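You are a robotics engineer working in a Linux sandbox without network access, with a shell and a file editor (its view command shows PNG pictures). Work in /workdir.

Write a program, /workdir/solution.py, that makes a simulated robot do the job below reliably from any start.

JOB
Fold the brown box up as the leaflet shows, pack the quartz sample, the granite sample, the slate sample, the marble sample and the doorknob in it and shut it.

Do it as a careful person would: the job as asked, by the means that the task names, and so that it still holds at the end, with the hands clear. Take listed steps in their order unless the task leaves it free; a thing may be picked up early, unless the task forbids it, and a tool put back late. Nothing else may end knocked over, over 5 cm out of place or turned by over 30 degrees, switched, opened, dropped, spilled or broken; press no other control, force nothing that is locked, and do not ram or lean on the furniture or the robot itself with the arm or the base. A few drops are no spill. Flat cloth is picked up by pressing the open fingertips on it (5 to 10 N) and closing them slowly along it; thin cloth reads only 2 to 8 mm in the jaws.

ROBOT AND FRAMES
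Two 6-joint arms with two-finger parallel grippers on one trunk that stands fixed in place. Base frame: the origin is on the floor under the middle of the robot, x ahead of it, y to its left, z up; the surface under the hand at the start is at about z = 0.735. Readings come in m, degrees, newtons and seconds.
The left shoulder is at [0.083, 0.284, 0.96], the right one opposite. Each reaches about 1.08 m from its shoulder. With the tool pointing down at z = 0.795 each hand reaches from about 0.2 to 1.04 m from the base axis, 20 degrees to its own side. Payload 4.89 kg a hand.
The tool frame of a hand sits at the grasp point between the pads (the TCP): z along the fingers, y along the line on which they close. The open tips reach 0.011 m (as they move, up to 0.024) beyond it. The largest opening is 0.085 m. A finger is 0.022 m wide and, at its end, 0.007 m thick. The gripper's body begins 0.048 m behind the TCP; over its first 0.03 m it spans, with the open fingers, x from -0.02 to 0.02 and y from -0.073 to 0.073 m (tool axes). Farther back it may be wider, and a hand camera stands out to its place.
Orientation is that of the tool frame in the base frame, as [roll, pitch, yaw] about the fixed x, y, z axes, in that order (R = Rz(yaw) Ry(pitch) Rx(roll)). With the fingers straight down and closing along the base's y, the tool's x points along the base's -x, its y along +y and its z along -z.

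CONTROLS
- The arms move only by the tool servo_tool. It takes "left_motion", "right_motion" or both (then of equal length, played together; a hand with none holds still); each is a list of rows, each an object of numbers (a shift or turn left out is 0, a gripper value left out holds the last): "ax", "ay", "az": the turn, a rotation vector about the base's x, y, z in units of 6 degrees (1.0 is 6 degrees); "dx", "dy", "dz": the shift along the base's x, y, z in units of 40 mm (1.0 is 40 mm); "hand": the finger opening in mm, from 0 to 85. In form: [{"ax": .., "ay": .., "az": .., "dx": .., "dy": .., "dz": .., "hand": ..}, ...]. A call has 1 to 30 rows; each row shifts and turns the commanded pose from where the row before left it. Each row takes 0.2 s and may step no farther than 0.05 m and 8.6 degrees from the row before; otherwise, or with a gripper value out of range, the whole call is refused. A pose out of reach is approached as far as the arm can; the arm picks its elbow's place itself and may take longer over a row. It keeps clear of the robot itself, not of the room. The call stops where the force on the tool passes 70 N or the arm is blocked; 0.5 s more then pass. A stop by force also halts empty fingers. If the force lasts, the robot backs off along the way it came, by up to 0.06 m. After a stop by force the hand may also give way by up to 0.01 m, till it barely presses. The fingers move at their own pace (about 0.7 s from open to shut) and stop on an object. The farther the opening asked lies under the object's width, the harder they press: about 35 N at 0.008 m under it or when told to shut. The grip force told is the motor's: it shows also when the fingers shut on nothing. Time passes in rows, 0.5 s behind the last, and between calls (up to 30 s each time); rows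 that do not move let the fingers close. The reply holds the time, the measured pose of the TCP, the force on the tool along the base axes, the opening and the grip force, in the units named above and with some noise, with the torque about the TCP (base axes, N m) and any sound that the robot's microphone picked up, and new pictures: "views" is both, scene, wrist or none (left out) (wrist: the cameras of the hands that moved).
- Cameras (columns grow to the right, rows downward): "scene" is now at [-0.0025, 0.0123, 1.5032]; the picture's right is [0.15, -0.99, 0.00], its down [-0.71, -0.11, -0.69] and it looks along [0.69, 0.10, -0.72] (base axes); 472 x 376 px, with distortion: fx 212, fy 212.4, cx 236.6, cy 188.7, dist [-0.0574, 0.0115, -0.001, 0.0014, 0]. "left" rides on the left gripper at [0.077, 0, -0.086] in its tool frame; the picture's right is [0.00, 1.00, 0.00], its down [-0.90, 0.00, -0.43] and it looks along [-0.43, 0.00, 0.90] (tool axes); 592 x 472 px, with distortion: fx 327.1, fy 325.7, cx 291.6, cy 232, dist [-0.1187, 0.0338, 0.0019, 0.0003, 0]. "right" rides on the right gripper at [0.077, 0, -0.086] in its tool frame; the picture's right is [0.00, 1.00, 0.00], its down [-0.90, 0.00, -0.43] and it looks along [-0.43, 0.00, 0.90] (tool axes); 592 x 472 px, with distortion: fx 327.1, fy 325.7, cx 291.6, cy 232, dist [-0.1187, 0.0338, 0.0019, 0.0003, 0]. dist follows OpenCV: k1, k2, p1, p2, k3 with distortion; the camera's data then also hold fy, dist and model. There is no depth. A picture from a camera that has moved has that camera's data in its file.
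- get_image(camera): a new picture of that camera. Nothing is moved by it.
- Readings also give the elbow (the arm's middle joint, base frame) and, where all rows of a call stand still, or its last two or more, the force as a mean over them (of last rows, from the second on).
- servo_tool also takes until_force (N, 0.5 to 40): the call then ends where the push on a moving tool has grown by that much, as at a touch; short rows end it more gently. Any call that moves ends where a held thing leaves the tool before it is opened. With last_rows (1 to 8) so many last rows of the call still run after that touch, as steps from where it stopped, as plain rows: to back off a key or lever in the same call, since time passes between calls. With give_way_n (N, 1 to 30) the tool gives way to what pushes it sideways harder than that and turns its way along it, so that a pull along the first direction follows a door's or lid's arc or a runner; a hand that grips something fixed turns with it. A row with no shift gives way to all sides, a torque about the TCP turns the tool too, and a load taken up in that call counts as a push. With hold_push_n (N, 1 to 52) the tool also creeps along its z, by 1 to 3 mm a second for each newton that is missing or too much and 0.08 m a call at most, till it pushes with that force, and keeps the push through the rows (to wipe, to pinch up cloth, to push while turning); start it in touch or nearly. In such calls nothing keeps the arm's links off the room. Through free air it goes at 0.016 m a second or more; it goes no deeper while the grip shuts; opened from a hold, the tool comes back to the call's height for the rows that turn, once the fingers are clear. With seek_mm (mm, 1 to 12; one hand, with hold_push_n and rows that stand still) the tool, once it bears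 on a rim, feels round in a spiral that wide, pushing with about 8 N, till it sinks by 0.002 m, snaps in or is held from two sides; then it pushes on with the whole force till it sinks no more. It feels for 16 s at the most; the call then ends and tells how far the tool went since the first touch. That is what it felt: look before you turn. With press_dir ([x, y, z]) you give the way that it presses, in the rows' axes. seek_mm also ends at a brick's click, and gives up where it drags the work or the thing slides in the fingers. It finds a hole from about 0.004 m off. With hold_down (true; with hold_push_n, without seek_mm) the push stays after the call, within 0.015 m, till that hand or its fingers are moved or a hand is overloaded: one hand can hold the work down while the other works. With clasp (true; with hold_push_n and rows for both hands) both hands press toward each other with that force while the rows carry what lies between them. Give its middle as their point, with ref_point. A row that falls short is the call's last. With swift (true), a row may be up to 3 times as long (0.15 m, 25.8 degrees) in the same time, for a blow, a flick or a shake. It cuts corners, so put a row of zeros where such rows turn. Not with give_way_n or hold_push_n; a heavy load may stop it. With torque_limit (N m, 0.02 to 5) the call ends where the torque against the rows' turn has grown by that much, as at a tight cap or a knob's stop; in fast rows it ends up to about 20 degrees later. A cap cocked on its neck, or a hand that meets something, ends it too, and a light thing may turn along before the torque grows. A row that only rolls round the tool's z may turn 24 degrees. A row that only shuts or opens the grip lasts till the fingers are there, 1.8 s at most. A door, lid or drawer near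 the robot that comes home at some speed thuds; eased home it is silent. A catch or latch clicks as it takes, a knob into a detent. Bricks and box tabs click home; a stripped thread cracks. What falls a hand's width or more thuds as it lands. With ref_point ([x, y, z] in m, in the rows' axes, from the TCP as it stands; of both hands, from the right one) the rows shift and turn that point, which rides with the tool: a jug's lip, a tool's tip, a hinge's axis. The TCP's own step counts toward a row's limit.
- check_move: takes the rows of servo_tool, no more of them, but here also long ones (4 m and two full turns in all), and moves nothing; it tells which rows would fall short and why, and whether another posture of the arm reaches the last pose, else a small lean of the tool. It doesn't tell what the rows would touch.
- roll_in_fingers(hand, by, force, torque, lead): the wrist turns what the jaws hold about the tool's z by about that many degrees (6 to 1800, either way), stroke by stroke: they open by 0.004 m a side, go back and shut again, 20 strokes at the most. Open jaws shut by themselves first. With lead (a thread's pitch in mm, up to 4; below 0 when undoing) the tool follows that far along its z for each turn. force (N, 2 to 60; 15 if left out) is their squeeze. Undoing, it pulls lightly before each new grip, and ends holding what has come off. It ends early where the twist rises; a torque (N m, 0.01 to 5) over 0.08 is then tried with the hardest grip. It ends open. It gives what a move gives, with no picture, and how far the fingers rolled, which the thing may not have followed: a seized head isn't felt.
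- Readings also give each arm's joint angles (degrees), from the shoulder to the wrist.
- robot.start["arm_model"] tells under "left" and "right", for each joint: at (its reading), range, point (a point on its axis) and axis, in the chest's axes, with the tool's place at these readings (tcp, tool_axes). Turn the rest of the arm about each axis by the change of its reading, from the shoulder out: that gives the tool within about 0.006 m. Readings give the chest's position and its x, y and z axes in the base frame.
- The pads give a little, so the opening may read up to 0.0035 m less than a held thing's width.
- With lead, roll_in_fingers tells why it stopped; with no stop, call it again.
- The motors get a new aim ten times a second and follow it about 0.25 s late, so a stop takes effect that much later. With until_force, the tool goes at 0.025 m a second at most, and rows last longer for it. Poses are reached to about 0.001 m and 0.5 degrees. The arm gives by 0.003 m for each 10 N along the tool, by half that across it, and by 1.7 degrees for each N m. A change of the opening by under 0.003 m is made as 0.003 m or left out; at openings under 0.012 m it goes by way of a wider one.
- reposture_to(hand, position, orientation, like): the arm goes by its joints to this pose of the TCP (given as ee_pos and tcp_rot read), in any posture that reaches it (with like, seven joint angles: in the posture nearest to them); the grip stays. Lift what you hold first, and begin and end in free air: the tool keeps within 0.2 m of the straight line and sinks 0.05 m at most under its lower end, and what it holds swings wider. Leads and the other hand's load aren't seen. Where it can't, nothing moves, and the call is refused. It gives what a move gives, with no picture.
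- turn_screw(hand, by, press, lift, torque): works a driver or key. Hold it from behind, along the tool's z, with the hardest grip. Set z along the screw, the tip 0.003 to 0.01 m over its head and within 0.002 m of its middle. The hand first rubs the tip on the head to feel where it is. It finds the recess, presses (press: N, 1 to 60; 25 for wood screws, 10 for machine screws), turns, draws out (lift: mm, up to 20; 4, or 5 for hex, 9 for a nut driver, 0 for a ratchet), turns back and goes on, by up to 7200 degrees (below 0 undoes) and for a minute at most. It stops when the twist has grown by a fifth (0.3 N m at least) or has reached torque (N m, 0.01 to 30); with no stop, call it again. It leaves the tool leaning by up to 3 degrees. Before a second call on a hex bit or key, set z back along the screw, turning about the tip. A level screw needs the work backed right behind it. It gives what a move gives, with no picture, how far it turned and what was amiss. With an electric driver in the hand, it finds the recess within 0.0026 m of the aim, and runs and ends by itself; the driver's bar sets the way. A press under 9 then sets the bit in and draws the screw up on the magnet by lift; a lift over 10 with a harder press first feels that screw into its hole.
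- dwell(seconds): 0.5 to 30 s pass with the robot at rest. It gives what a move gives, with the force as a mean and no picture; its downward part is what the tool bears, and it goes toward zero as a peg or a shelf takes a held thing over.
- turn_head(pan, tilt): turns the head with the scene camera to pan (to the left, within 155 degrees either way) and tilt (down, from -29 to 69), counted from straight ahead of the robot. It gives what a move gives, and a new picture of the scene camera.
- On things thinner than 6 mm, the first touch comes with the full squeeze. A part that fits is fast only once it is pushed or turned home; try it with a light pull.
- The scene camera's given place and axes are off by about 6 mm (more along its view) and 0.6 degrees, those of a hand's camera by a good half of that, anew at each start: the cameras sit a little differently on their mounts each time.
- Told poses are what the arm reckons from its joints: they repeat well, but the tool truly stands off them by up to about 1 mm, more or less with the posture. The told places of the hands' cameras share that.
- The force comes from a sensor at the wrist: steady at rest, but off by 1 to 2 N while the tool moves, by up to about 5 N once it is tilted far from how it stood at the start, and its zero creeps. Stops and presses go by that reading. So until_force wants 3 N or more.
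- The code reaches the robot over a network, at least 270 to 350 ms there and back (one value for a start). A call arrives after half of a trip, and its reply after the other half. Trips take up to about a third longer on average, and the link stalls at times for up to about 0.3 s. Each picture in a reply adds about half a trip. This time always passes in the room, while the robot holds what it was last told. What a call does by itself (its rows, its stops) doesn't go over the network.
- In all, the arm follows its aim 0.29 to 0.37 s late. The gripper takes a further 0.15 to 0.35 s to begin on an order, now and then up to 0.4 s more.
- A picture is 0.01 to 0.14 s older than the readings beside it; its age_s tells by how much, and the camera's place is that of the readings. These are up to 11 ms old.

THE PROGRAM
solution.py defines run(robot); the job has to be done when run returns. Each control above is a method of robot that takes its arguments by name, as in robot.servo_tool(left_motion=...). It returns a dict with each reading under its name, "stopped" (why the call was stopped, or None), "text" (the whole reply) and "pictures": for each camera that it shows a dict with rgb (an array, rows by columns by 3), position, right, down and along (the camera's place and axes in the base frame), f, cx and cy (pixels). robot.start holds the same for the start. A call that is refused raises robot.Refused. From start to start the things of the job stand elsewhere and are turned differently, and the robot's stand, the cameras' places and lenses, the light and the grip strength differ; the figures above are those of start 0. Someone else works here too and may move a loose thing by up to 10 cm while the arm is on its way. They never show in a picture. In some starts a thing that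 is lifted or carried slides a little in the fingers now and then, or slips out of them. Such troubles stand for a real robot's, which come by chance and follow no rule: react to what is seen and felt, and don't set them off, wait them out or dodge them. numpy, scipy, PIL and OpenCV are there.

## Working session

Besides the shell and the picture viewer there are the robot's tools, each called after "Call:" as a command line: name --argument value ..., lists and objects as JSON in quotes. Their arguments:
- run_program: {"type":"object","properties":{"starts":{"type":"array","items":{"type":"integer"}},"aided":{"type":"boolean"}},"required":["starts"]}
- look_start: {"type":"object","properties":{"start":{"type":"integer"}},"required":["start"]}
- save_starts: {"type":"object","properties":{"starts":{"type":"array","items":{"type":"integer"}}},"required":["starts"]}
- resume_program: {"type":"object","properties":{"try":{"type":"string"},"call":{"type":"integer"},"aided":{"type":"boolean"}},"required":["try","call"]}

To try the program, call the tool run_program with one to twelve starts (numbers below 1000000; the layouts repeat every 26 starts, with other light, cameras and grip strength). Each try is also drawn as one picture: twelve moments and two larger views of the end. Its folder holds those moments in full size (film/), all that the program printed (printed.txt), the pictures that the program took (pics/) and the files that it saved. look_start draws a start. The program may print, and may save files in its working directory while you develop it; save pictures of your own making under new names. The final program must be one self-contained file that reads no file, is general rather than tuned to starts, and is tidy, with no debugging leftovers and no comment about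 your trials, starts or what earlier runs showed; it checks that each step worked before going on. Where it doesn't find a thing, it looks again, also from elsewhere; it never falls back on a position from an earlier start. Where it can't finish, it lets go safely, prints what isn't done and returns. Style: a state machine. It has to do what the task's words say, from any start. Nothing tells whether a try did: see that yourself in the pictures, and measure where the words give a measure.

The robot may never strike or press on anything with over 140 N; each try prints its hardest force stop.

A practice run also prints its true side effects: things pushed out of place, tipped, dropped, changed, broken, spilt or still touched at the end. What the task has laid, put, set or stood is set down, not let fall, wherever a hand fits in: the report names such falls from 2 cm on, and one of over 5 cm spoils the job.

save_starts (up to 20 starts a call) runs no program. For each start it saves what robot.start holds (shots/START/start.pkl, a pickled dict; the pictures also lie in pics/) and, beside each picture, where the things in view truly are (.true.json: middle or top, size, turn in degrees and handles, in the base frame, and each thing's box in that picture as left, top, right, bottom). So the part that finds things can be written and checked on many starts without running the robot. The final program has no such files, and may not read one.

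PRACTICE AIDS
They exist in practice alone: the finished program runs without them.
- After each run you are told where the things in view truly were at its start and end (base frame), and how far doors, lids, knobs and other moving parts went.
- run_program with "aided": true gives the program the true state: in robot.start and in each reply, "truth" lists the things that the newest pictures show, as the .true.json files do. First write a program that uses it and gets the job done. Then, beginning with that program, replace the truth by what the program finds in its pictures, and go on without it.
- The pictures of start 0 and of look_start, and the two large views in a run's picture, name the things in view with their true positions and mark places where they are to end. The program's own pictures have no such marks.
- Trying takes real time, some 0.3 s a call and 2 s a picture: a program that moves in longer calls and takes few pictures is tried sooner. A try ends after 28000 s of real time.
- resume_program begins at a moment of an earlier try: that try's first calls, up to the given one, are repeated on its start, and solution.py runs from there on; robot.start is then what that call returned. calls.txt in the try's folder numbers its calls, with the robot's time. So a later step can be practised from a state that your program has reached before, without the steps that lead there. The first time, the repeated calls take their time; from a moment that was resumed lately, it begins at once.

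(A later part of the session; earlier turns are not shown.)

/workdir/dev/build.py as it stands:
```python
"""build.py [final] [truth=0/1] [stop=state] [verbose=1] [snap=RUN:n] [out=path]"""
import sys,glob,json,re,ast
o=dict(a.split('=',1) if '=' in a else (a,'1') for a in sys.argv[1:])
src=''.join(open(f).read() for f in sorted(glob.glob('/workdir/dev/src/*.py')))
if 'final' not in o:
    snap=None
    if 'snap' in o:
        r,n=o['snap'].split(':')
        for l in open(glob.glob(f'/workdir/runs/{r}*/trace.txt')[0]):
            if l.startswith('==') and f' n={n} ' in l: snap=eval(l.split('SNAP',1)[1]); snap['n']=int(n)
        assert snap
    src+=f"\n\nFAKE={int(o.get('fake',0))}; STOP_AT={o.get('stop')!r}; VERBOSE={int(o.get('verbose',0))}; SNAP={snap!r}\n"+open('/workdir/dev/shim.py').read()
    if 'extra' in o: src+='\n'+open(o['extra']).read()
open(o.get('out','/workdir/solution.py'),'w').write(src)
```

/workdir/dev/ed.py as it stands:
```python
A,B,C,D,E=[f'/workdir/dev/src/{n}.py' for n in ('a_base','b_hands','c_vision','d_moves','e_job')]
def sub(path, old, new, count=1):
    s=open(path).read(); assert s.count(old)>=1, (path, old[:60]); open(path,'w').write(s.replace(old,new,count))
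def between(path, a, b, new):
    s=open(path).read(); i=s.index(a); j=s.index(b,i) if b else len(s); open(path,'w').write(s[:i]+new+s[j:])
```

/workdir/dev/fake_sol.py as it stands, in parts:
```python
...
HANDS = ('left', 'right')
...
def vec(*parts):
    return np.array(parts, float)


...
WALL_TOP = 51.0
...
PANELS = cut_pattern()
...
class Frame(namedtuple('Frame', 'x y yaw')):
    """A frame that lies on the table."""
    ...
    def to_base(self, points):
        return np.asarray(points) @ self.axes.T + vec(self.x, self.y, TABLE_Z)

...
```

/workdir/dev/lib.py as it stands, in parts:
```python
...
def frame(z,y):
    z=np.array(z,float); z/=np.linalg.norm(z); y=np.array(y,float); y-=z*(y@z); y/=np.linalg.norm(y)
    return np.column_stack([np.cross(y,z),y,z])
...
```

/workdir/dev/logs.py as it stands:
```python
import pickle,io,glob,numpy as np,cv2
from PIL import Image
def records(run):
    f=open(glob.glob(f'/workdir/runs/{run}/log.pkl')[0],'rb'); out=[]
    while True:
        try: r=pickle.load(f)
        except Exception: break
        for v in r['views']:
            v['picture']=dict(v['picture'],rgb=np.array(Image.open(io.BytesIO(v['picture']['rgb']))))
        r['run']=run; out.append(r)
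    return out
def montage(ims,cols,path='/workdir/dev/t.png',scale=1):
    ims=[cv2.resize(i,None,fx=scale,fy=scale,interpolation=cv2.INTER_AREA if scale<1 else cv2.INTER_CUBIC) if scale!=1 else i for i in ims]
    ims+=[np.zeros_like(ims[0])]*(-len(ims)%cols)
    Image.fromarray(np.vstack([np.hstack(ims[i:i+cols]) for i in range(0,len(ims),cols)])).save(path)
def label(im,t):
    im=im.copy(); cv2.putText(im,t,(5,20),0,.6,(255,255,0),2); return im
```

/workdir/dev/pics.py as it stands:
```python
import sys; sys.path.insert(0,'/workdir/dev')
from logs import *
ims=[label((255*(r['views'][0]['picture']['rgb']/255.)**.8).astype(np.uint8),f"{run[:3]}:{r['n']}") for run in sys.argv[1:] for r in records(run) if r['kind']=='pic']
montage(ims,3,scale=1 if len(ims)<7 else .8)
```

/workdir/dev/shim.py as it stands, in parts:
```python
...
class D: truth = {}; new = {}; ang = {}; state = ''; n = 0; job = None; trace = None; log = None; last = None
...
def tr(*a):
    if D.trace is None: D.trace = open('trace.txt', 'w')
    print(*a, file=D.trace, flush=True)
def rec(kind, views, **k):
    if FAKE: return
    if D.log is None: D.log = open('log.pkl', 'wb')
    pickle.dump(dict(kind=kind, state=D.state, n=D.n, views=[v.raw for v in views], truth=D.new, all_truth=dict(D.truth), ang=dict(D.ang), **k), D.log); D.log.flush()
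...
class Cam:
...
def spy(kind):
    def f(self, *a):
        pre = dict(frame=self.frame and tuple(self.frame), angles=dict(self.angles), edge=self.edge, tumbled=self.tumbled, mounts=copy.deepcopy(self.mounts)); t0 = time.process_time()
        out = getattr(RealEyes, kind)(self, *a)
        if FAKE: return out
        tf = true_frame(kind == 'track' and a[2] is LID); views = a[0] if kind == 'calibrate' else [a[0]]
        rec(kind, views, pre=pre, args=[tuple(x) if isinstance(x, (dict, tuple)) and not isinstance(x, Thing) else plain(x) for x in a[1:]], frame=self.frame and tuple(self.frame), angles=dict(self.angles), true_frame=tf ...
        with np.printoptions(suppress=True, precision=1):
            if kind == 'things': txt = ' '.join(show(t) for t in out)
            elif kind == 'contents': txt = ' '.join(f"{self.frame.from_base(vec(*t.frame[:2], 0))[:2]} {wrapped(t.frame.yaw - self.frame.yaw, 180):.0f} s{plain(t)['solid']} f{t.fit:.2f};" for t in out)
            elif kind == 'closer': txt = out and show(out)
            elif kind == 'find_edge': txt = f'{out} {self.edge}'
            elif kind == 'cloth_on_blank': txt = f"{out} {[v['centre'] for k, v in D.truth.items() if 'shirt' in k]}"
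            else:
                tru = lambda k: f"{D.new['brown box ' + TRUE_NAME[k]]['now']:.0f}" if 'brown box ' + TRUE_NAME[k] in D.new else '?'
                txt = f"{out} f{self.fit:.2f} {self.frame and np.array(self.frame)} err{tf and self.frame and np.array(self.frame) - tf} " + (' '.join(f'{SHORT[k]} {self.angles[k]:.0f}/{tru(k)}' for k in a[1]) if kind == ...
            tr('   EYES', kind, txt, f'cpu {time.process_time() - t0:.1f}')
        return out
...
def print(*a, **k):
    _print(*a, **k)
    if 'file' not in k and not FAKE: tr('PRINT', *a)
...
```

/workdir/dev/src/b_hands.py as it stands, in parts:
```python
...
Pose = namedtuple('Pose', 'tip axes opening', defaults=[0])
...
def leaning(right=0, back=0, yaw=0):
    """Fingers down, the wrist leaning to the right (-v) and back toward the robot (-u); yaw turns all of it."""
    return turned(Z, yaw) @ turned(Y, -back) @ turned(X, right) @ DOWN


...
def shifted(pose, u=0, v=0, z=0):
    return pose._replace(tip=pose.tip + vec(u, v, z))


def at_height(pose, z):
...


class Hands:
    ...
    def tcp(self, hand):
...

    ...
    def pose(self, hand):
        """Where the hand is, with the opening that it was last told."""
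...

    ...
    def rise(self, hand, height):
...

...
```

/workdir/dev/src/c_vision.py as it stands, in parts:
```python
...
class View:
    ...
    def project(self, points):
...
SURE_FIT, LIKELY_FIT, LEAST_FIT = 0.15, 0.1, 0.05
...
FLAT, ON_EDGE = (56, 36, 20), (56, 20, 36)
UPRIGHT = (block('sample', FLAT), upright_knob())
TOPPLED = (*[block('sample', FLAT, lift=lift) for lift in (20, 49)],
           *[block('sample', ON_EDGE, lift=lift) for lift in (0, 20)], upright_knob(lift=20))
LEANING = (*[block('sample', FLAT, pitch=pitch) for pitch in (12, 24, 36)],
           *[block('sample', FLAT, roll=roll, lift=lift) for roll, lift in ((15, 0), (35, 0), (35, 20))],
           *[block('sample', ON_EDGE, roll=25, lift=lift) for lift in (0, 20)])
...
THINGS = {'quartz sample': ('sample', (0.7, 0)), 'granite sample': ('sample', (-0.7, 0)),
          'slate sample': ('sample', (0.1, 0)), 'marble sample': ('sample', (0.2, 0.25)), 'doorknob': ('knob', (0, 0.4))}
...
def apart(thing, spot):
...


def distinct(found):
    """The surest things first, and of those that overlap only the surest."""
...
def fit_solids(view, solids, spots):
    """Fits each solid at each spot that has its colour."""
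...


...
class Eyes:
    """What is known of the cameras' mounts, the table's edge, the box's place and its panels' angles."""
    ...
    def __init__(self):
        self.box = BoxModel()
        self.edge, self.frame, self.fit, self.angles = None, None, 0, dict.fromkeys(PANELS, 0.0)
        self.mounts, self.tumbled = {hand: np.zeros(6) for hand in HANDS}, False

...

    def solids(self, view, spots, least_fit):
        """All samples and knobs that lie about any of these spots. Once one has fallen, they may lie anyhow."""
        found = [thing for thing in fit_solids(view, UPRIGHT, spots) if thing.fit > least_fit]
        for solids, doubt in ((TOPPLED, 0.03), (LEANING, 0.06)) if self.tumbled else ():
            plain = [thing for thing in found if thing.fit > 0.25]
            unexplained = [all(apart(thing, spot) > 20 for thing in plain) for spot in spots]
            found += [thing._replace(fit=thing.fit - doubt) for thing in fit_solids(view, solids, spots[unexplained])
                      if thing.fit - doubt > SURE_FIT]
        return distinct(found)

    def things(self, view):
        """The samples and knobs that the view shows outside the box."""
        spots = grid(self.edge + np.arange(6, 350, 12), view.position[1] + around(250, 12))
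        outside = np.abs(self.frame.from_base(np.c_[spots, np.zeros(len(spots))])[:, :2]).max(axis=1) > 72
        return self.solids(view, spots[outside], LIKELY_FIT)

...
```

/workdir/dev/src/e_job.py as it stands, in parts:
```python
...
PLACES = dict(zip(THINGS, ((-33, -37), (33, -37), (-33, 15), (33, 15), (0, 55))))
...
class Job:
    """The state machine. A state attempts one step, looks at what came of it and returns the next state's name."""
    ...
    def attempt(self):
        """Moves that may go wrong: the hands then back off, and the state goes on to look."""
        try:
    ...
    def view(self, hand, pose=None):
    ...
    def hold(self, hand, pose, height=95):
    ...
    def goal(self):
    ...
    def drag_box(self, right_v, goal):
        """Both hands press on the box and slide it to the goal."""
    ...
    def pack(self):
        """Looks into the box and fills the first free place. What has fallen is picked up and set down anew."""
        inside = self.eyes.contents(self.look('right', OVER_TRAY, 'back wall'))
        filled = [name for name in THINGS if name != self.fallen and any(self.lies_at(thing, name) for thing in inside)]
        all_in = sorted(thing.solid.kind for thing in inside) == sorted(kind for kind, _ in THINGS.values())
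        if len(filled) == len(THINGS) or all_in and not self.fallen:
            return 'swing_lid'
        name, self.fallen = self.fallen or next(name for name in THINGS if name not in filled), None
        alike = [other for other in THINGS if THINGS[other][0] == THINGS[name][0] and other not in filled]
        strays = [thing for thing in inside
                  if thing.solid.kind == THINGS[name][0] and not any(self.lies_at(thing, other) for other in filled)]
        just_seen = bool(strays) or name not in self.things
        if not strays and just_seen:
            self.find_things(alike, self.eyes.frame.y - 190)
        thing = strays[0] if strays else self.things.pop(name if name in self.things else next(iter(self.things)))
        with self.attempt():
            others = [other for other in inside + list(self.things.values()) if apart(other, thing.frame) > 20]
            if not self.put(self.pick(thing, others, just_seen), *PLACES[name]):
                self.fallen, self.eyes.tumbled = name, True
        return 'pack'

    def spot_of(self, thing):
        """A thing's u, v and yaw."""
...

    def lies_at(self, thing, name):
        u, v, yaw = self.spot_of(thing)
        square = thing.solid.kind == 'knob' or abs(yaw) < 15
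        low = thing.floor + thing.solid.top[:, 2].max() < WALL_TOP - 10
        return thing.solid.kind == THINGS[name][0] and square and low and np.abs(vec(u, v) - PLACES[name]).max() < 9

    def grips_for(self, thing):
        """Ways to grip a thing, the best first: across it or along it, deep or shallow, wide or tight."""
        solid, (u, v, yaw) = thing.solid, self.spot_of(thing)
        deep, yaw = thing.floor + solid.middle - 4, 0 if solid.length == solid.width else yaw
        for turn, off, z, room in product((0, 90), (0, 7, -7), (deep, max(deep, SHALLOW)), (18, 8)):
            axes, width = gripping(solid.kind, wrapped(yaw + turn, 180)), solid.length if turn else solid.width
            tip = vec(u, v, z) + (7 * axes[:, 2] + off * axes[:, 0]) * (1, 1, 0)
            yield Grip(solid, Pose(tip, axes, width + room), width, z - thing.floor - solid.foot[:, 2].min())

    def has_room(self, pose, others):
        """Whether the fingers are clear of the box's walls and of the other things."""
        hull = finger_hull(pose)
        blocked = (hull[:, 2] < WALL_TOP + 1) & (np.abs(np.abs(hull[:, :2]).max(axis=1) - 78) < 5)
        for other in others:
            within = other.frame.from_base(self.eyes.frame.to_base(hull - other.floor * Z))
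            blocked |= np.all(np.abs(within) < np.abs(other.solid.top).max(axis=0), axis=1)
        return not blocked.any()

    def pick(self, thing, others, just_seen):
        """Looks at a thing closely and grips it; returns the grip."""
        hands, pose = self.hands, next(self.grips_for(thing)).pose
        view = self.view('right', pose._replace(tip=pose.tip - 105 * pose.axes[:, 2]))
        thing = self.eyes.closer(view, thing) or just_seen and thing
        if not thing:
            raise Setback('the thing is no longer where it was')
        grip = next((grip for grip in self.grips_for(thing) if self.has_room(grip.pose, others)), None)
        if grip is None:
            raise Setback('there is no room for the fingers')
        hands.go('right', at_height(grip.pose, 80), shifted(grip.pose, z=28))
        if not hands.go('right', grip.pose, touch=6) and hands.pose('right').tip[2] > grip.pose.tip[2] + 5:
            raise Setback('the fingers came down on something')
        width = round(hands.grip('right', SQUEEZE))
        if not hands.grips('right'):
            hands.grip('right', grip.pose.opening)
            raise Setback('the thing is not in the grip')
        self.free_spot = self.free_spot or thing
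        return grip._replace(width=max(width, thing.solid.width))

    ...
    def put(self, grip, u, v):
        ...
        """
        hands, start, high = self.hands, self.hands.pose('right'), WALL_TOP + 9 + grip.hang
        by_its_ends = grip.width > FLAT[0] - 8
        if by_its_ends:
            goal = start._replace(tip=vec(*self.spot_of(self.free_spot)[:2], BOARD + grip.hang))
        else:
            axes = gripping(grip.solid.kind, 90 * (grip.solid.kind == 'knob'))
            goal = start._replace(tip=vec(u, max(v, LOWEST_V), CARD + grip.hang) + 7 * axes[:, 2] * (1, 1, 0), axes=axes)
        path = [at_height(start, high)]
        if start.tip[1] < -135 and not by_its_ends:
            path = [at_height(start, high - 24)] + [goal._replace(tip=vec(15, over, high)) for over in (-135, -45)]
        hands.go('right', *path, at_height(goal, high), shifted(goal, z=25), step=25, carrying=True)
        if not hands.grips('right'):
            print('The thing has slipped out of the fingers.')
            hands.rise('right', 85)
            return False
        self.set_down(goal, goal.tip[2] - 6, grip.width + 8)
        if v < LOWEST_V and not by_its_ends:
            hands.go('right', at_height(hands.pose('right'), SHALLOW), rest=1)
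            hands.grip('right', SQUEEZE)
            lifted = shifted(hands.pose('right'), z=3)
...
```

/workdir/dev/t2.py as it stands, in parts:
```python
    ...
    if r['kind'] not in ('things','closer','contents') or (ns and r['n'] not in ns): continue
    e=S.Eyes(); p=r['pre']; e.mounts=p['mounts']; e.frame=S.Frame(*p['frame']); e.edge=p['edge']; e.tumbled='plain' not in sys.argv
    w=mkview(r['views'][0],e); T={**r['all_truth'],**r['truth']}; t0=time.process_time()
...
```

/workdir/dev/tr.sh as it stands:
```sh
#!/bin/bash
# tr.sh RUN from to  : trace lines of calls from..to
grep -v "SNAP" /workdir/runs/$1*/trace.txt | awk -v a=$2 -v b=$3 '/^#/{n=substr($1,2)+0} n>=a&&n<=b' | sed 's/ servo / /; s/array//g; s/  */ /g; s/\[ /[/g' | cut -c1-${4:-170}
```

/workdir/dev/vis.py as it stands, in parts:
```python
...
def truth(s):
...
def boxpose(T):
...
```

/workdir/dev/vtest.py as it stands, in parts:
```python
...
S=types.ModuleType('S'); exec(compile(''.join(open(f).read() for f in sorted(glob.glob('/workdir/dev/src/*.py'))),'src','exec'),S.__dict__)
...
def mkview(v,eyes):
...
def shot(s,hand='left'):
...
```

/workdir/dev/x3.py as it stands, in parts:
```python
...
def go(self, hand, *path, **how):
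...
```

View /workdir/dev/t.png

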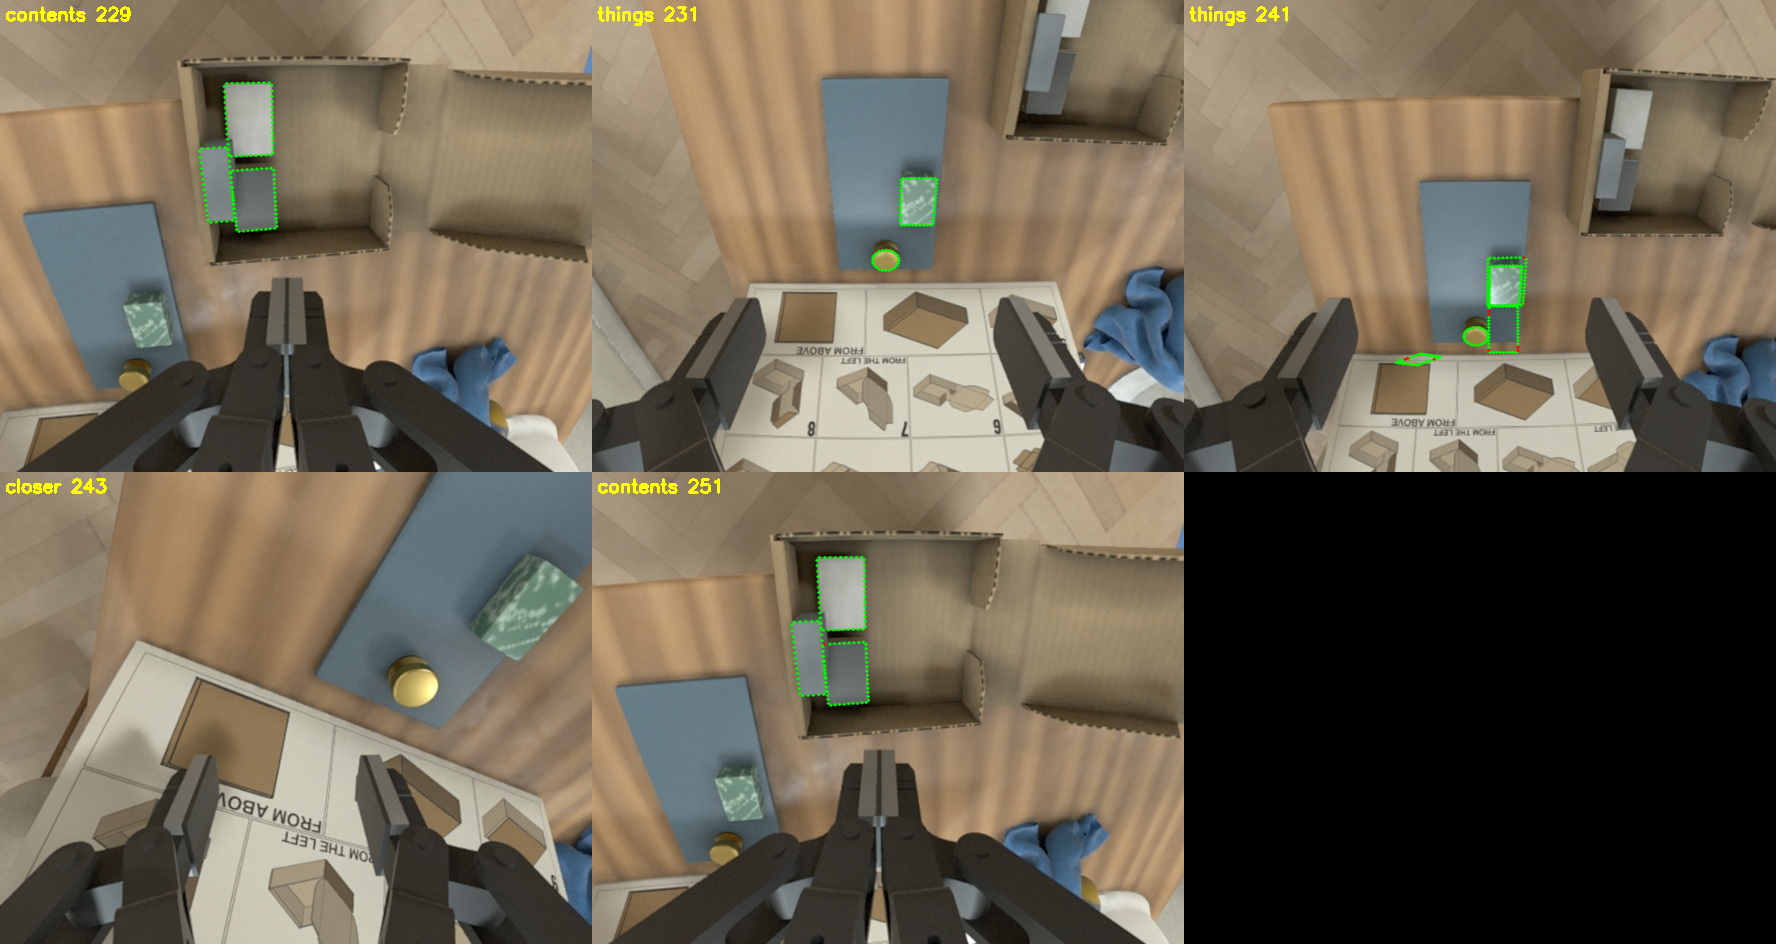

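```bash
cd /workdir && python3 - <<'P'
import sys; sys.path.insert(0,'dev')
from ed import *
between(C,"    def solids(self","    def things(self",'''    def solids(self, view, spots, least_fit, scatter=np.inf):
        """All samples and knobs that lie about any of these spots. Within scatter of a fall they may lie anyhow."""
        found = [thing for thing in fit_solids(view, UPRIGHT, spots) if thing.fit > least_fit]
        spots = spots[[any(np.hypot(*(spot - fall)) < scatter for fall in self.falls) for spot in spots]]
        for solids, doubt in ((TOPPLED, 0.03), (LEANING, 0.06)):
            plain = [thing for thing in found if thing.fit > 0.25]
            spots = spots[[all(apart(thing, spot) > 20 for thing in plain) for spot in spots]]
            found += [thing._replace(fit=thing.fit - doubt) for thing in fit_solids(view, solids, spots)
                      if thing.fit - doubt > SURE_FIT]
        return distinct(found)

''')
sub(C,"spots[outside], LIKELY_FIT)","spots[outside], LIKELY_FIT, scatter=90)")
sub(C,"self.mounts, self.tumbled = {hand: np.zeros(6) for hand in HANDS}, False","self.mounts, self.falls = {hand: np.zeros(6) for hand in HANDS}, []")
sub(E,"""                self.fallen, self.eyes.tumbled = name, True
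""","""                self.fallen = name
                self.eyes.falls.append(self.hands.tcp('right')[0][:2])
""")
sub(E,"or just_seen and thing\n","or just_seen and thing.fit > 0.2 and thing\n")
sub(E,"(hull[:, 2] < WALL_TOP + 1)","(hull[:, 2] < WALL_TOP - 1)")
between(E,"    def lies_at(self","    def grips_for",'''    def lies_at(self, thing, name):
        solid, (u, v, yaw) = thing.solid, self.spot_of(thing)
        square = solid.kind == 'knob' or abs(yaw) < 15
        low = thing.floor + solid.top[:, 2].max() < WALL_TOP - 10
        near = np.all(np.abs(vec(u, v) - PLACES[name]) < (9, 9 + (FLAT[1] - solid.width) / 2))
        return solid.kind == THINGS[name][0] and square and low and near

''')
sub(E,"""        path = [at_height(start, high)]
        if start.tip[1] < -135 and not by_its_ends:
            path = [at_height(start, high - 24)] + [goal._replace(tip=vec(15, over, high)) for over in (-135, -45)]
        hands.go('right', *path, at_height(goal, high), shifted(goal, z=25), step=25, carrying=True)
""","""        path = [at_height(start, high), at_height(goal, high)]
        if start.tip[1] < -135 and not by_its_ends:
            over_wall = [goal._replace(tip=vec(15, v, z)) for v, z in ((-135, high), (-60, high), (-48, high - 10))]
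            path = [at_height(start, high - 24), *over_wall, at_height(goal, high - 12)]
        hands.go('right', *path, shifted(goal, z=25), step=25, carrying=True)
""")
sub('dev/shim.py',"tumbled=self.tumbled","falls=list(self.falls)")
sub('dev/t2.py',"e.tumbled='plain' not in sys.argv","e.falls=p.get('falls',[np.array(e.frame[:2])-(0,100)])")
P
grep -n "for v, z in" dev/src/e_job.py; python3 dev/t2.py 042_start0 229 241 && python3 dev/t2.py 042_start3 | grep -v things | head -14;  python3 dev/t2.py 041_start8 215 218 234; python3 dev/fake.py 8
```

```text
549:            over_wall = [goal._replace(tip=vec(15, v, z)) for v, z in ((-135, high), (-60, high), (-48, high - 10))]
229 contents qua s0 f0.37 d1 dz-2 t0 | gra s0 f0.29 d2 dz-2 t0 | sla s5 f0.23 d2 dz-0 t85 cpu2.6
241 things doo s1 f0.30 d3 dz-1 t0 | mar s0 f0.27 d2 dz0 t0 cpu6.7
216 contents  cpu0.0
218 closer qua s0 f0.34 d1 dz0 t0 cpu0.9
226 contents  cpu0.0
230 closer qua s4 f0.30 d1 dz2 t90 cpu3.0
239 contents  cpu0.0
243 closer qua s4 f0.28 d1 dz0 t90 cpu1.8
257 contents qua s4 f0.37 d1 dz-2 t90 cpu0.5
259 closer qua s4 f0.34 d2 dz-2 t90 cpu0.5
267 contents qua s4 f0.36 d1 dz-2 t90 cpu0.4
269 closer qua s4 f0.33 d1 dz-2 t90 cpu0.5
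277 contents qua s4 f0.36 d1 dz-2 t90 cpu0.5
279 closer qua s4 f0.33 d2 dz-2 t90 cpu0.5
293 contents qua s4 f0.37 d1 dz-2 t90 cpu0.5
295 closer qua s4 f0.33 d2 dz-2 t90 cpu0.5
215 things doo s1 f0.30 d3 dz-1 t0 | qua s0 f0.29 d1 dz-12 t34 | mar s0 f0.28 d2 dz0 t0 | sla s0 f0.25 d2 dz0 t0 cpu4.3
218 things qua s2 f0.34 d2 dz8 t34 | doo s1 f0.28 d3 dz-1 t0 | sla s0 f0.26 d3 dz0 t0 | mar s0 f0.20 d3 dz0 t0 cpu5.8
234 closer qua s9 f0.23 d2 dz2 t34 cpu5.8
The box is folded, packed and shut.
END t541 n270  {}
8 edge 600.0 y 82 calls 228 pics 38 BAD {} tight {}
```

```bash
cd /workdir && cat dev/cl.py && python3 - <<'P'
import sys,json; sys.path.insert(0,'dev')
import numpy as np, vis
for k in range(26):
    T=vis.truth(k); c,yaw=vis.boxpose({n:t for n,t in T.items() if 'centre' in t})
    s=[t for n,t in T.items() if 'tee' in n or 'shirt' in n]
    if k in (5,6,10,17,22,24): print(k,np.round(c,3),round(np.degrees(yaw)),s, [n for n in T if 'brown' not in n])
P
ls shots/5/pics
```

```text
import sys; sys.path.insert(0,'/workdir/dev')
from vtest import *
ims=[]
for run in sys.argv[1:]:
    row=[]
    for r in [r for r in records(run) if r['kind']=='cloth_on_blank'][:6]:
        e=S.Eyes(); e.mounts=r['pre']['mounts']; v=mkview(r['views'][0],e); e.frame=S.Frame(*r['frame']); c=r['out']
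        im=v.rgb.copy()
        if c is not None: cv2.circle(im,tuple(v.project(e.frame.to_base(S.vec(*c,3))).astype(int).tolist()),2,(255,0,0),-1)
        row.append(label(im[130:330,250:500],f"{run[9:]}:{r['n']}"))
    ims+=row+[row[0]*0]*(6-len(row))
montage(ims,6,scale=1.3)
5 [0.794 0.19  0.738] -8 [] ['quartz sample', 'granite sample', 'slate sample', 'marble sample', 'doorknob', 'blue swatch board']
6 [0.751 0.173 0.738] -10 [] ['quartz sample', 'granite sample', 'slate sample', 'marble sample', 'doorknob', 'blue swatch board']
10 [0.869 0.236 0.738] -5 [] ['quartz sample', 'granite sample', 'slate sample', 'marble sample', 'doorknob', 'blue swatch board']
17 [0.777 0.189 0.738] -19 [] ['quartz sample', 'granite sample', 'slate sample', 'marble sample', 'doorknob', 'blue swatch board']
22 [0.815 0.239 0.738] -11 [] ['quartz sample', 'granite sample', 'slate sample', 'marble sample', 'doorknob']
24 [0.698 0.205 0.737] -31 [] ['quartz sample', 'granite sample', 'slate sample', 'marble sample', 'doorknob', 'blue swatch board']
000_left.json
000_left.png
000_left.true.json
000_right.json
000_right.png
000_right.true.json
000_scene.json
000_scene.png
000_scene.true.json
```

```bash
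cd /workdir && python3 - <<'P'
import sys; sys.path.insert(0,'dev')
from vtest import *
ims=[]
for k in (5,6,10,17,22,24):
    e=S.Eyes(); v=mkview(shot(k),e); T=vis.truth(k); c,yaw=vis.boxpose({n:t for n,t in T.items() if 'centre' in t}); f=S.Frame(c[0]*1000,c[1]*1000,np.degrees(yaw))
    # top view in the box frame: u up, v to the left
    U,V=np.meshgrid(np.arange(330,20,-.6),np.arange(400,-10,-.6),indexing='ij'); P=v.project(f.to_base(np.stack([U,V,0*U+3],-1))).astype(np.float32)
    im=cv2.remap(v.rgb,P[...,0],P[...,1],cv2.INTER_CUBIC); im=(255*(im/255.)**.7).astype(np.uint8)
    for n in ('far side','far back ear','far wing','lid'):
        o=np.array(S.PANELS[n].outline); cv2.polylines(im,[np.c_[(400-o[:,1])/.6,(330-o[:,0])/.6].astype(np.int32)],True,(255,255,0),1)
    ims.append(label(im,str(k)))
montage(ims,3,scale=.8)
P
```

```text
(no output)
```

View /workdir/dev/t.png

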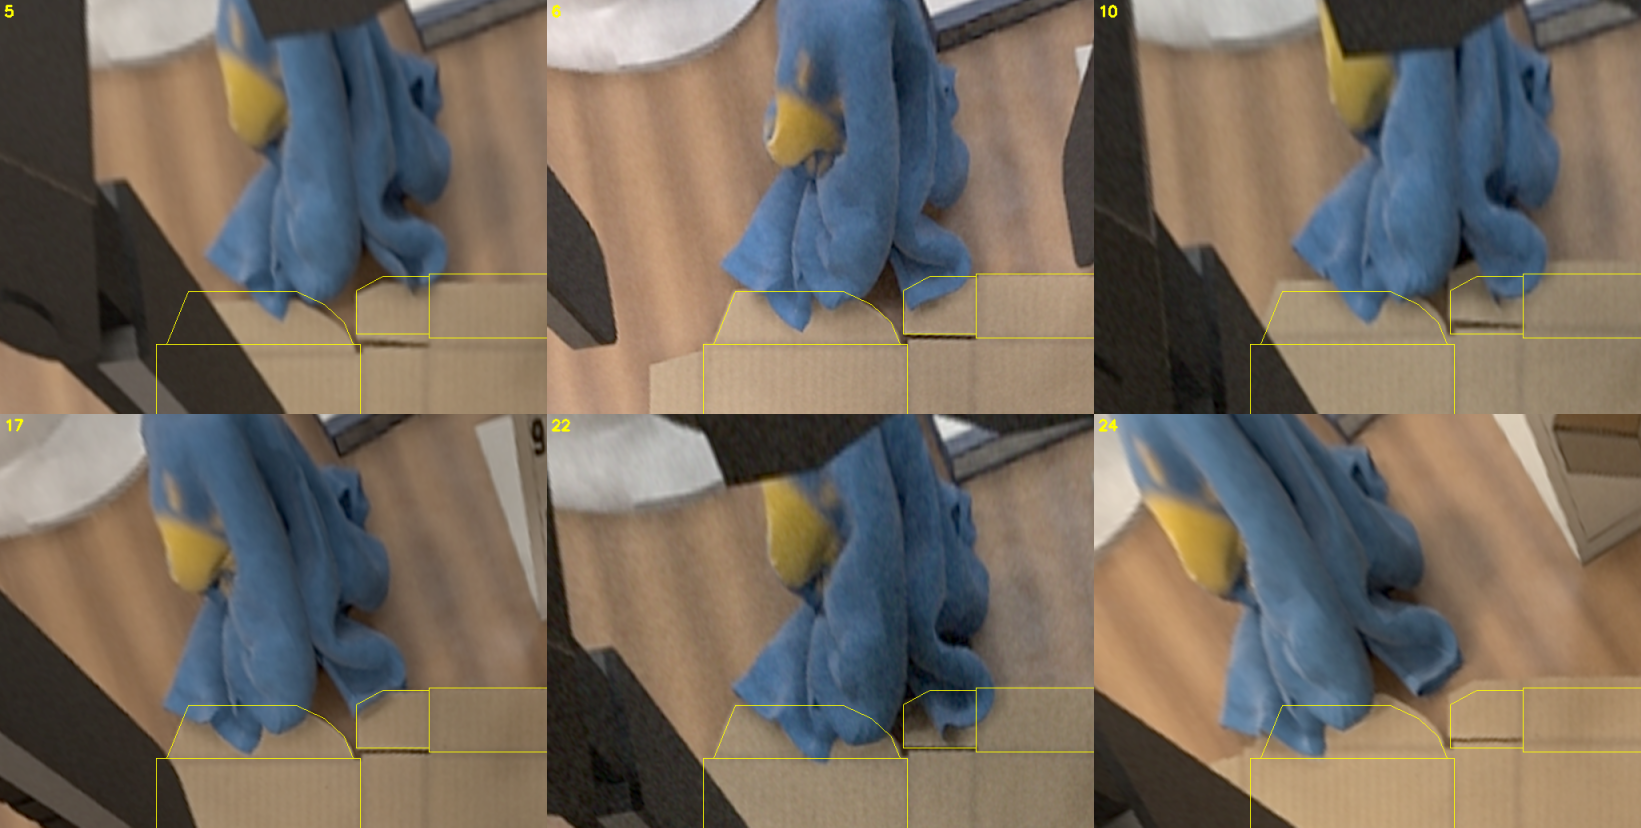

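```bash
cd /workdir && python3 dev/pics.py 035_start24 && dev/tr.sh 035_start24 0 60 170 | head -50
```

```text
#7 t15 free_blank L[164.9 230.3 114.2] f[-0.8 -0.1 0. ] w85.2 | b[-4.2 3.7] -0.1
#8 picture x1 left | 
#9 t20 free_blank R[-50.4 59.3 11.2] f[-1.4 -0.7 4.4] w80.4 | b[-4.7 3.7] -0.2
#10 t23 free_blank R[-50.4 59.9 10.6] f[-2.1 -3.5 34.1] w83.6g | b[-4.7 3.6] -0.2
#11 t26 free_blank L[92. 249.4 70.1] f[-0.5 0.3 -1.2] w56.4 | b[-4.3 3.8] -0.2
#12 t30 free_blank L[92.7 250.1 9.5] f[-0.6 0.1 0.9] w56.4 | b[-4.3 3.8] -0.2 stopped in row 2 (left hand): the force on the tool changed by as much as was asked; the com
#13 t32 free_blank L[92.4 249.8 8.6] f[-0.5 0.4 7.7] w56.8 | b[-4.3 3.8] -0.2
#14 t41 free_blank L[94.7 249.1 8.4] f[-0.4 -2.8 8.4] w4.4g | b[-4.4 4.1] -0.1
#15 t43 free_blank L[100.9 252.5 12.1] f[-8.9 -4.8 -1.1] w4.1g | b[-4. 4.1] -0.5
#16 t46 free_blank L[109.2 254.6 14.4] f[-13.7 -9.1 -2.3] w4.1g | b[-3.3 4.7] -1.9
#17 t48 free_blank L[118.7 257.2 17.3] f[-15.7 -13.5 -2.8] w4.1g | b[-2.2 5.5] -3.7
#18 picture x1 left | 
#19 t51 free_blank L[129. 262.6 21.2] f[-15.4 -10.7 -2.5] w4.1g | fw=-3 B=4 b[-1.5 5.8] -4.7
#20 t54 free_blank L[138.4 263.9 23.6] f[-18.5 -15.9 -3.4] w4.1g | fw=-4 B=5 b[-0.6 5.7] -6.6
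#21 t56 free_blank L[149.2 269.3 27.8] f[-16.5 -14. -4. ] w4.1g | B=6 b[4.2 11.9] -8.8
#22 picture x1 left | B=6
#23 t60 free_blank L[160. 273.5 29.6] f[-14.7 -12.9 -3.5] w4.1g | B=6 b[8.3 16.9] -10.8
#24 t62 free_blank L[168.6 277. 28.1] f[-0.2 0.7 -0.7] w4.1g | B=5 b[17.9 27.6] -11.3 stops so far: 1, the hardest at 70 N stopped in row 5 (right hand): the force on the
#25 t63 free_blank L[168.6 276.4 23. ] f[-0.3 0.5 -0.9] w4.1g | b[16.8 26.9] -11.5 stops so far: 1, the hardest at 70 N stopped in row 2 (right hand): LEFT
#26 t66 free_blank L[168.8 276.9 11.1] f[0.4 0.6 0.4] w4.1g | b[16.5 26.4] -11.6 stops so far: 1, the hardest at 70 N stopped in row 7 (left hand): the force on the tool 
#27 t68 free_blank L[168. 276.3 11.3] f[0. 0.6 -0.3] w13.9 | b[16.3 26.3] -11.8 stops so far: 1, the hardest at 70 N
#28 t70 free_blank L[167.4 275.5 110.4] f[-0.5 0.3 -0.8] w13.9 | b[16.5 26.5] -11.7 stops so far: 1, the hardest at 70 N
#29 t72 free_blank R[-40.3 68.5 127.6] f[-1.4 -0.4 0. ] w79.6 | b[16.5 26.3] -11.8 stops so far: 1, the hardest at 70 N
PRINT Could not free_blank: stopped in row 5 (right hand): the force on the tool passed its limit at 70 N (the readings are from after the stop); the commanded pose is no
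PRINT Not done: free_blank; place_blank; calibrate; fold_far_side; fold_near_side; fold_front_ears; square_sides; raise_front; roll_front; lock_front; shift_box; fold_bac
PRINT END t72 n29 {}
```

View /workdir/dev/t.png

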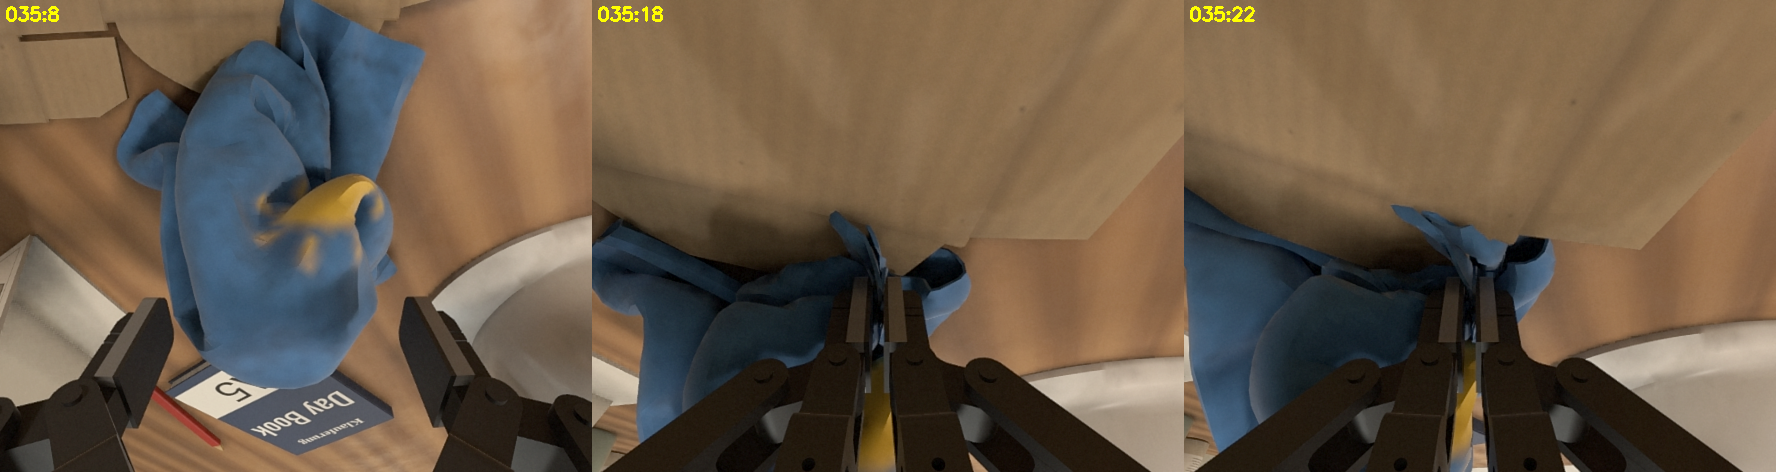

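```bash
cd /workdir && cat > dev/x1.py <<'P'
def tee():
    return [(k, (1000 * np.array(v['centre'][:2])).round()) for k, v in D.new.items() if 'tee' in k]
def free_blank(self):
    D.state='free_blank'; hands=self.hands
    def snap(p=None,h='left'):
        v=self.view(h,p); rec('pic',[v],frame=tuple(hands.frame)); tr('TEE', tee())
    look=Pose(vec(85,190,100),leaning(yaw=-90),85)
    snap(look)
    self.hold('right', Pose(vec(0, -10, 9), leaning(back=25, right=20), 80))
    p=Pose(vec(73,170,70),leaning(back=10,yaw=-90),0)
    with self.attempt():
        hands.go('left',p)
        hands.go('left', at_height(p, 14))
        hands.go('left', at_height(p, 1), touch=3.5, step=3)
        p=hands.pose('left')
        for k in range(1,7):
            ok=hands.go('left',shifted(p,v=22*k),step=5,rest=2,touch=22)
            if k in (1,2,3,4): snap()
            if not ok: break
        hands.rise('left',90)
    snap(look)
    for k in range(2):
        with self.attempt():
            self.drag_box(-105, Frame(*hands.frame.to_base(-45 * X)[:2], hands.frame.yaw))
        snap(look)
    raise Stop
Job.free_blank=free_blank
P
python3 dev/build.py extra=dev/x1.py
```

```text
(no output)
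```

Call:
run_program --starts '[22,24]' --aided true

```text
start 22: the program ran to its end; ended at 97 s after 61 calls; force stops 0; side effects: child tee was pushed out of place; picture: runs/043_start22/film.png
truly, at the start (base frame, m): brown box middle [0.815, 0.239, 0.738], turned -11.0 degrees; quartz sample middle [0.715, -0.111, 0.753], turned -84.0 degrees; brown box inside top [0.816, 0.241, 0.74], turned -11.0 degrees; granite sample middle [0.708, -0.044, 0.753], turned -84.0 degrees; slate sample middle [0.801, -0.102, 0.753], turned -84.0 degrees; marble sample middle [0.794, -0.034, 0.753], turned -84.0 degrees; doorknob middle [0.873, -0.06, 0.754], turned -84.0 degrees; brown box left side middle [0.717, 0.259, 0.737], turned to 0.2 degrees (shut 90.0, open 0.0); brown box left back ear middle [0.737, 0.362, 0.739], turned to -0.0 degrees (shut 90.0, open 0.0); brown box left front ear middle [0.696, 0.154, 0.737], turned to 0.6 degrees (shut 90.0, open 0.0); brown box left lid wing middle [0.768, 0.462, 0.737], turned to -0.0 degrees (shut 90.0, open 0.0); brown box back wall middle [0.836, 0.343, 0.739], turned to -0.9 degrees (shut 90.0, open 0.0); brown box front wall middle [0.795, 0.135, 0.737], turned to 0.4 degrees (shut 90.0, open 0.0); brown box lid middle [0.856, 0.442, 0.738], turned to -0.3 degrees (shut 90.0, open 0.0); brown box wall top middle [0.789, 0.109, 0.737], turned to 0.1 degrees (shut 90.0, open 0.0); brown box inner wall middle [0.784, 0.082, 0.737], turned to 0.1 degrees (shut 90.0, open 0.0)
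truly, at the end (base frame, m): brown box middle [0.718, 0.277, 0.737], turned -7.0 degrees; quartz sample middle [0.715, -0.111, 0.753], turned -84.0 degrees; brown box inside top [0.718, 0.279, 0.739], turned -7.0 degrees; granite sample middle [0.708, -0.044, 0.753], turned -84.0 degrees; slate sample middle [0.801, -0.102, 0.753], turned -84.0 degrees; marble sample middle [0.794, -0.034, 0.753], turned -84.0 degrees; doorknob middle [0.873, -0.06, 0.754], turned -84.0 degrees; brown box wall top middle [0.701, 0.145, 0.737], turned to 0.2 degrees (shut 90.0, open 0.0); brown box front wall middle [0.705, 0.172, 0.737], turned to 0.4 degrees (shut 90.0, open 0.0); brown box inner wall middle [0.697, 0.118, 0.737], turned to 0.1 degrees (shut 90.0, open 0.0); small blue t-shirt middle [0.912, 0.446, 0.761], its own corners (two of the hem, then the upper outer ends) [[0.815, 0.368, 0.742], [0.926, 0.368, 0.737], [1.016, 0.395, 0.737], [0.877, 0.567, 0.74]], the middle of its top edge [1.001, 0.5, 0.746], 30% lying open; brown box right lid wing middle [0.835, 0.473, 0.739], turned to 1.4 degrees (shut 90.0, open 0.0); brown box right back ear middle [0.832, 0.368, 0.739], turned to 1.4 degrees (shut 90.0, open 0.0); brown box left front ear middle [0.605, 0.184, 0.737], turned to 0.4 degrees (shut 90.0, open 0.0); brown box right front ear middle [0.804, 0.158, 0.738], turned to 0.5 degrees (shut 90.0, open 0.0); brown box lid middle [0.745, 0.482, 0.738], turned to 1.7 degrees (shut 90.0, open 0.0)
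truly, parts that move: brown box left side turns from 90 (shut) to 0 (open) degrees: 0.2 at the start, 0.2 to 0.3 on the way, 0.3 at the end; brown box left back ear turns from 90 (shut) to 0 (open) degrees: -0 at the start, -0 to -0 on the way, -0 at the end; brown box left front ear turns from 90 (shut) to 0 (open) degrees: 0.6 at the start, 0.3 to 0.7 on the way, 0.4 at the end; brown box left lid wing turns from 90 (shut) to 0 (open) degrees: -0 at the start, -0 to -0 on the way, 0 at the end; brown box back wall turns from 90 (shut) to 0 (open) degrees: -0.9 at the start, -1.4 to 1 on the way, -1 at the end; brown box front wall turns from 90 (shut) to 0 (open) degrees: 0.4 at the start, -0 to 0.8 on the way, 0.4 at the end; brown box lid turns from 90 (shut) to 0 (open) degrees: -0.3 at the start, -1.6 to 1.8 on the way, 1.7 at the end; brown box wall top turns from 90 (shut) to 0 (open) degrees: 0.1 at the start, 0.1 to 0.2 on the way, 0.2 at the end
END t95 n61  {}

start 24: the program ran to its end; ended at 89 s after 39 calls; force stops 0; side effects: child tee was pushed out of place; picture: runs/043_start24/film.png
truly, at the start (base frame, m): brown box middle [0.698, 0.205, 0.737], turned -31.0 degrees; quartz sample middle [0.647, -0.171, 0.753], turned -82.0 degrees; brown box inside top [0.698, 0.206, 0.738], turned -31.0 degrees; granite sample middle [0.637, -0.104, 0.753], turned -82.0 degrees; slate sample middle [0.732, -0.159, 0.753], turned -82.0 degrees; marble sample middle [0.722, -0.091, 0.753], turned -82.0 degrees; doorknob middle [0.802, -0.114, 0.754], turned -82.0 degrees; brown box left front ear middle [0.556, 0.163, 0.737], turned to 0.0 degrees (shut 90.0, open 0.0); brown box left side middle [0.611, 0.256, 0.737],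 turned to 0.1 degrees (shut 90.0, open 0.0); blue swatch board middle [0.721, -0.126, 0.739], turned -82.0 degrees; brown box front wall middle [0.644, 0.114, 0.737], turned to -0.0 degrees (shut 90.0, open 0.0); brown box wall top middle [0.63, 0.09, 0.737], turned to 0.0 degrees (shut 90.0, open 0.0); brown box inner wall middle [0.616, 0.067, 0.737], turned to 0.0 degrees (shut 90.0, open 0.0); brown box left back ear middle [0.665, 0.346, 0.737], turned to 0.0 degrees (shut 90.0, open 0.0); brown box back wall middle [0.751, 0.296, 0.737], turned to 0.5 degrees (shut 90.0, open 0.0); brown box right front ear middle [0.73, 0.061, 0.737], turned to -0.0 degrees (shut 90.0, open 0.0)
truly, at the end (base frame, m): brown box middle [0.626, 0.29, 0.737], turned -30.0 degrees; quartz sample middle [0.647, -0.171, 0.753], turned -82.0 degrees; brown box inside top [0.627, 0.292, 0.738], turned -30.0 degrees; granite sample middle [0.637, -0.104, 0.753], turned -82.0 degrees; brown box inner wall middle [0.547, 0.151, 0.736], turned to 0.1 degrees (shut 90.0, open 0.0); brown box wall top middle [0.56, 0.175, 0.737], turned to -0.1 degrees (shut 90.0, open 0.0); brown box front wall middle [0.573, 0.198, 0.737], turned to 0.0 degrees (shut 90.0, open 0.0); brown box right back ear middle [0.765, 0.332, 0.737], turned to 0.3 degrees (shut 90.0, open 0.0); brown box right lid wing middle [0.808, 0.428, 0.739], turned to 1.0 degrees (shut 90.0, open 0.0); brown box right front ear middle [0.66, 0.147, 0.737], turned to 0.5 degrees (shut 90.0, open 0.0); small blue t-shirt middle [0.902, 0.373, 0.763], its own corners (two of the hem, then the upper outer ends) [[0.863, 0.263, 0.737], [0.923, 0.311, 0.737], [0.991, 0.324, 0.736], [0.865, 0.495, 0.736]], the middle of its top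 edge [0.983, 0.428, 0.746], 26% lying open; brown box left front ear middle [0.485, 0.247, 0.737], turned to 0.4 degrees (shut 90.0, open 0.0); brown box back wall middle [0.678, 0.382, 0.737], turned to 0.2 degrees (shut 90.0, open 0.0); brown box lid middle [0.728, 0.47, 0.739], turned to 1.2 degrees (shut 90.0, open 0.0); brown box right side middle [0.713, 0.241, 0.737], turned to 0.3 degrees (shut 90.0, open 0.0); brown box left side middle [0.538, 0.34, 0.737], turned to 0.3 degrees (shut 90.0, open 0.0)
truly, parts that move: brown box left front ear turns from 90 (shut) to 0 (open) degrees: 0 at the start, 0 to 0.4 on the way, 0.4 at the end; brown box left side turns from 90 (shut) to 0 (open) degrees: 0.1 at the start, 0.1 to 0.3 on the way, 0.3 at the end; brown box front wall turns from 90 (shut) to 0 (open) degrees: -0 at the start, -0 to -0 on the way, 0 at the end; brown box wall top turns from 90 (shut) to 0 (open) degrees: 0 at the start, -0.1 to 1.3 on the way, -0.1 at the end; brown box inner wall turns from 90 (shut) to 0 (open) degrees: 0 at the start, 0 to 0.1 on the way, 0.1 at the end; brown box left back ear turns from 90 (shut) to 0 (open) degrees: 0 at the start, 0 to 0 on the way, 0 at the end; brown box back wall turns from 90 (shut) to 0 (open) degrees: 0.5 at the start, -0 to 0.5 on the way, 0.2 at the end; brown box right front ear turns from 90 (shut) to 0 (open) degrees: -0 at the start, -0 to 0.5 on the way, 0.5 at the end
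END t88 n39  {}
```

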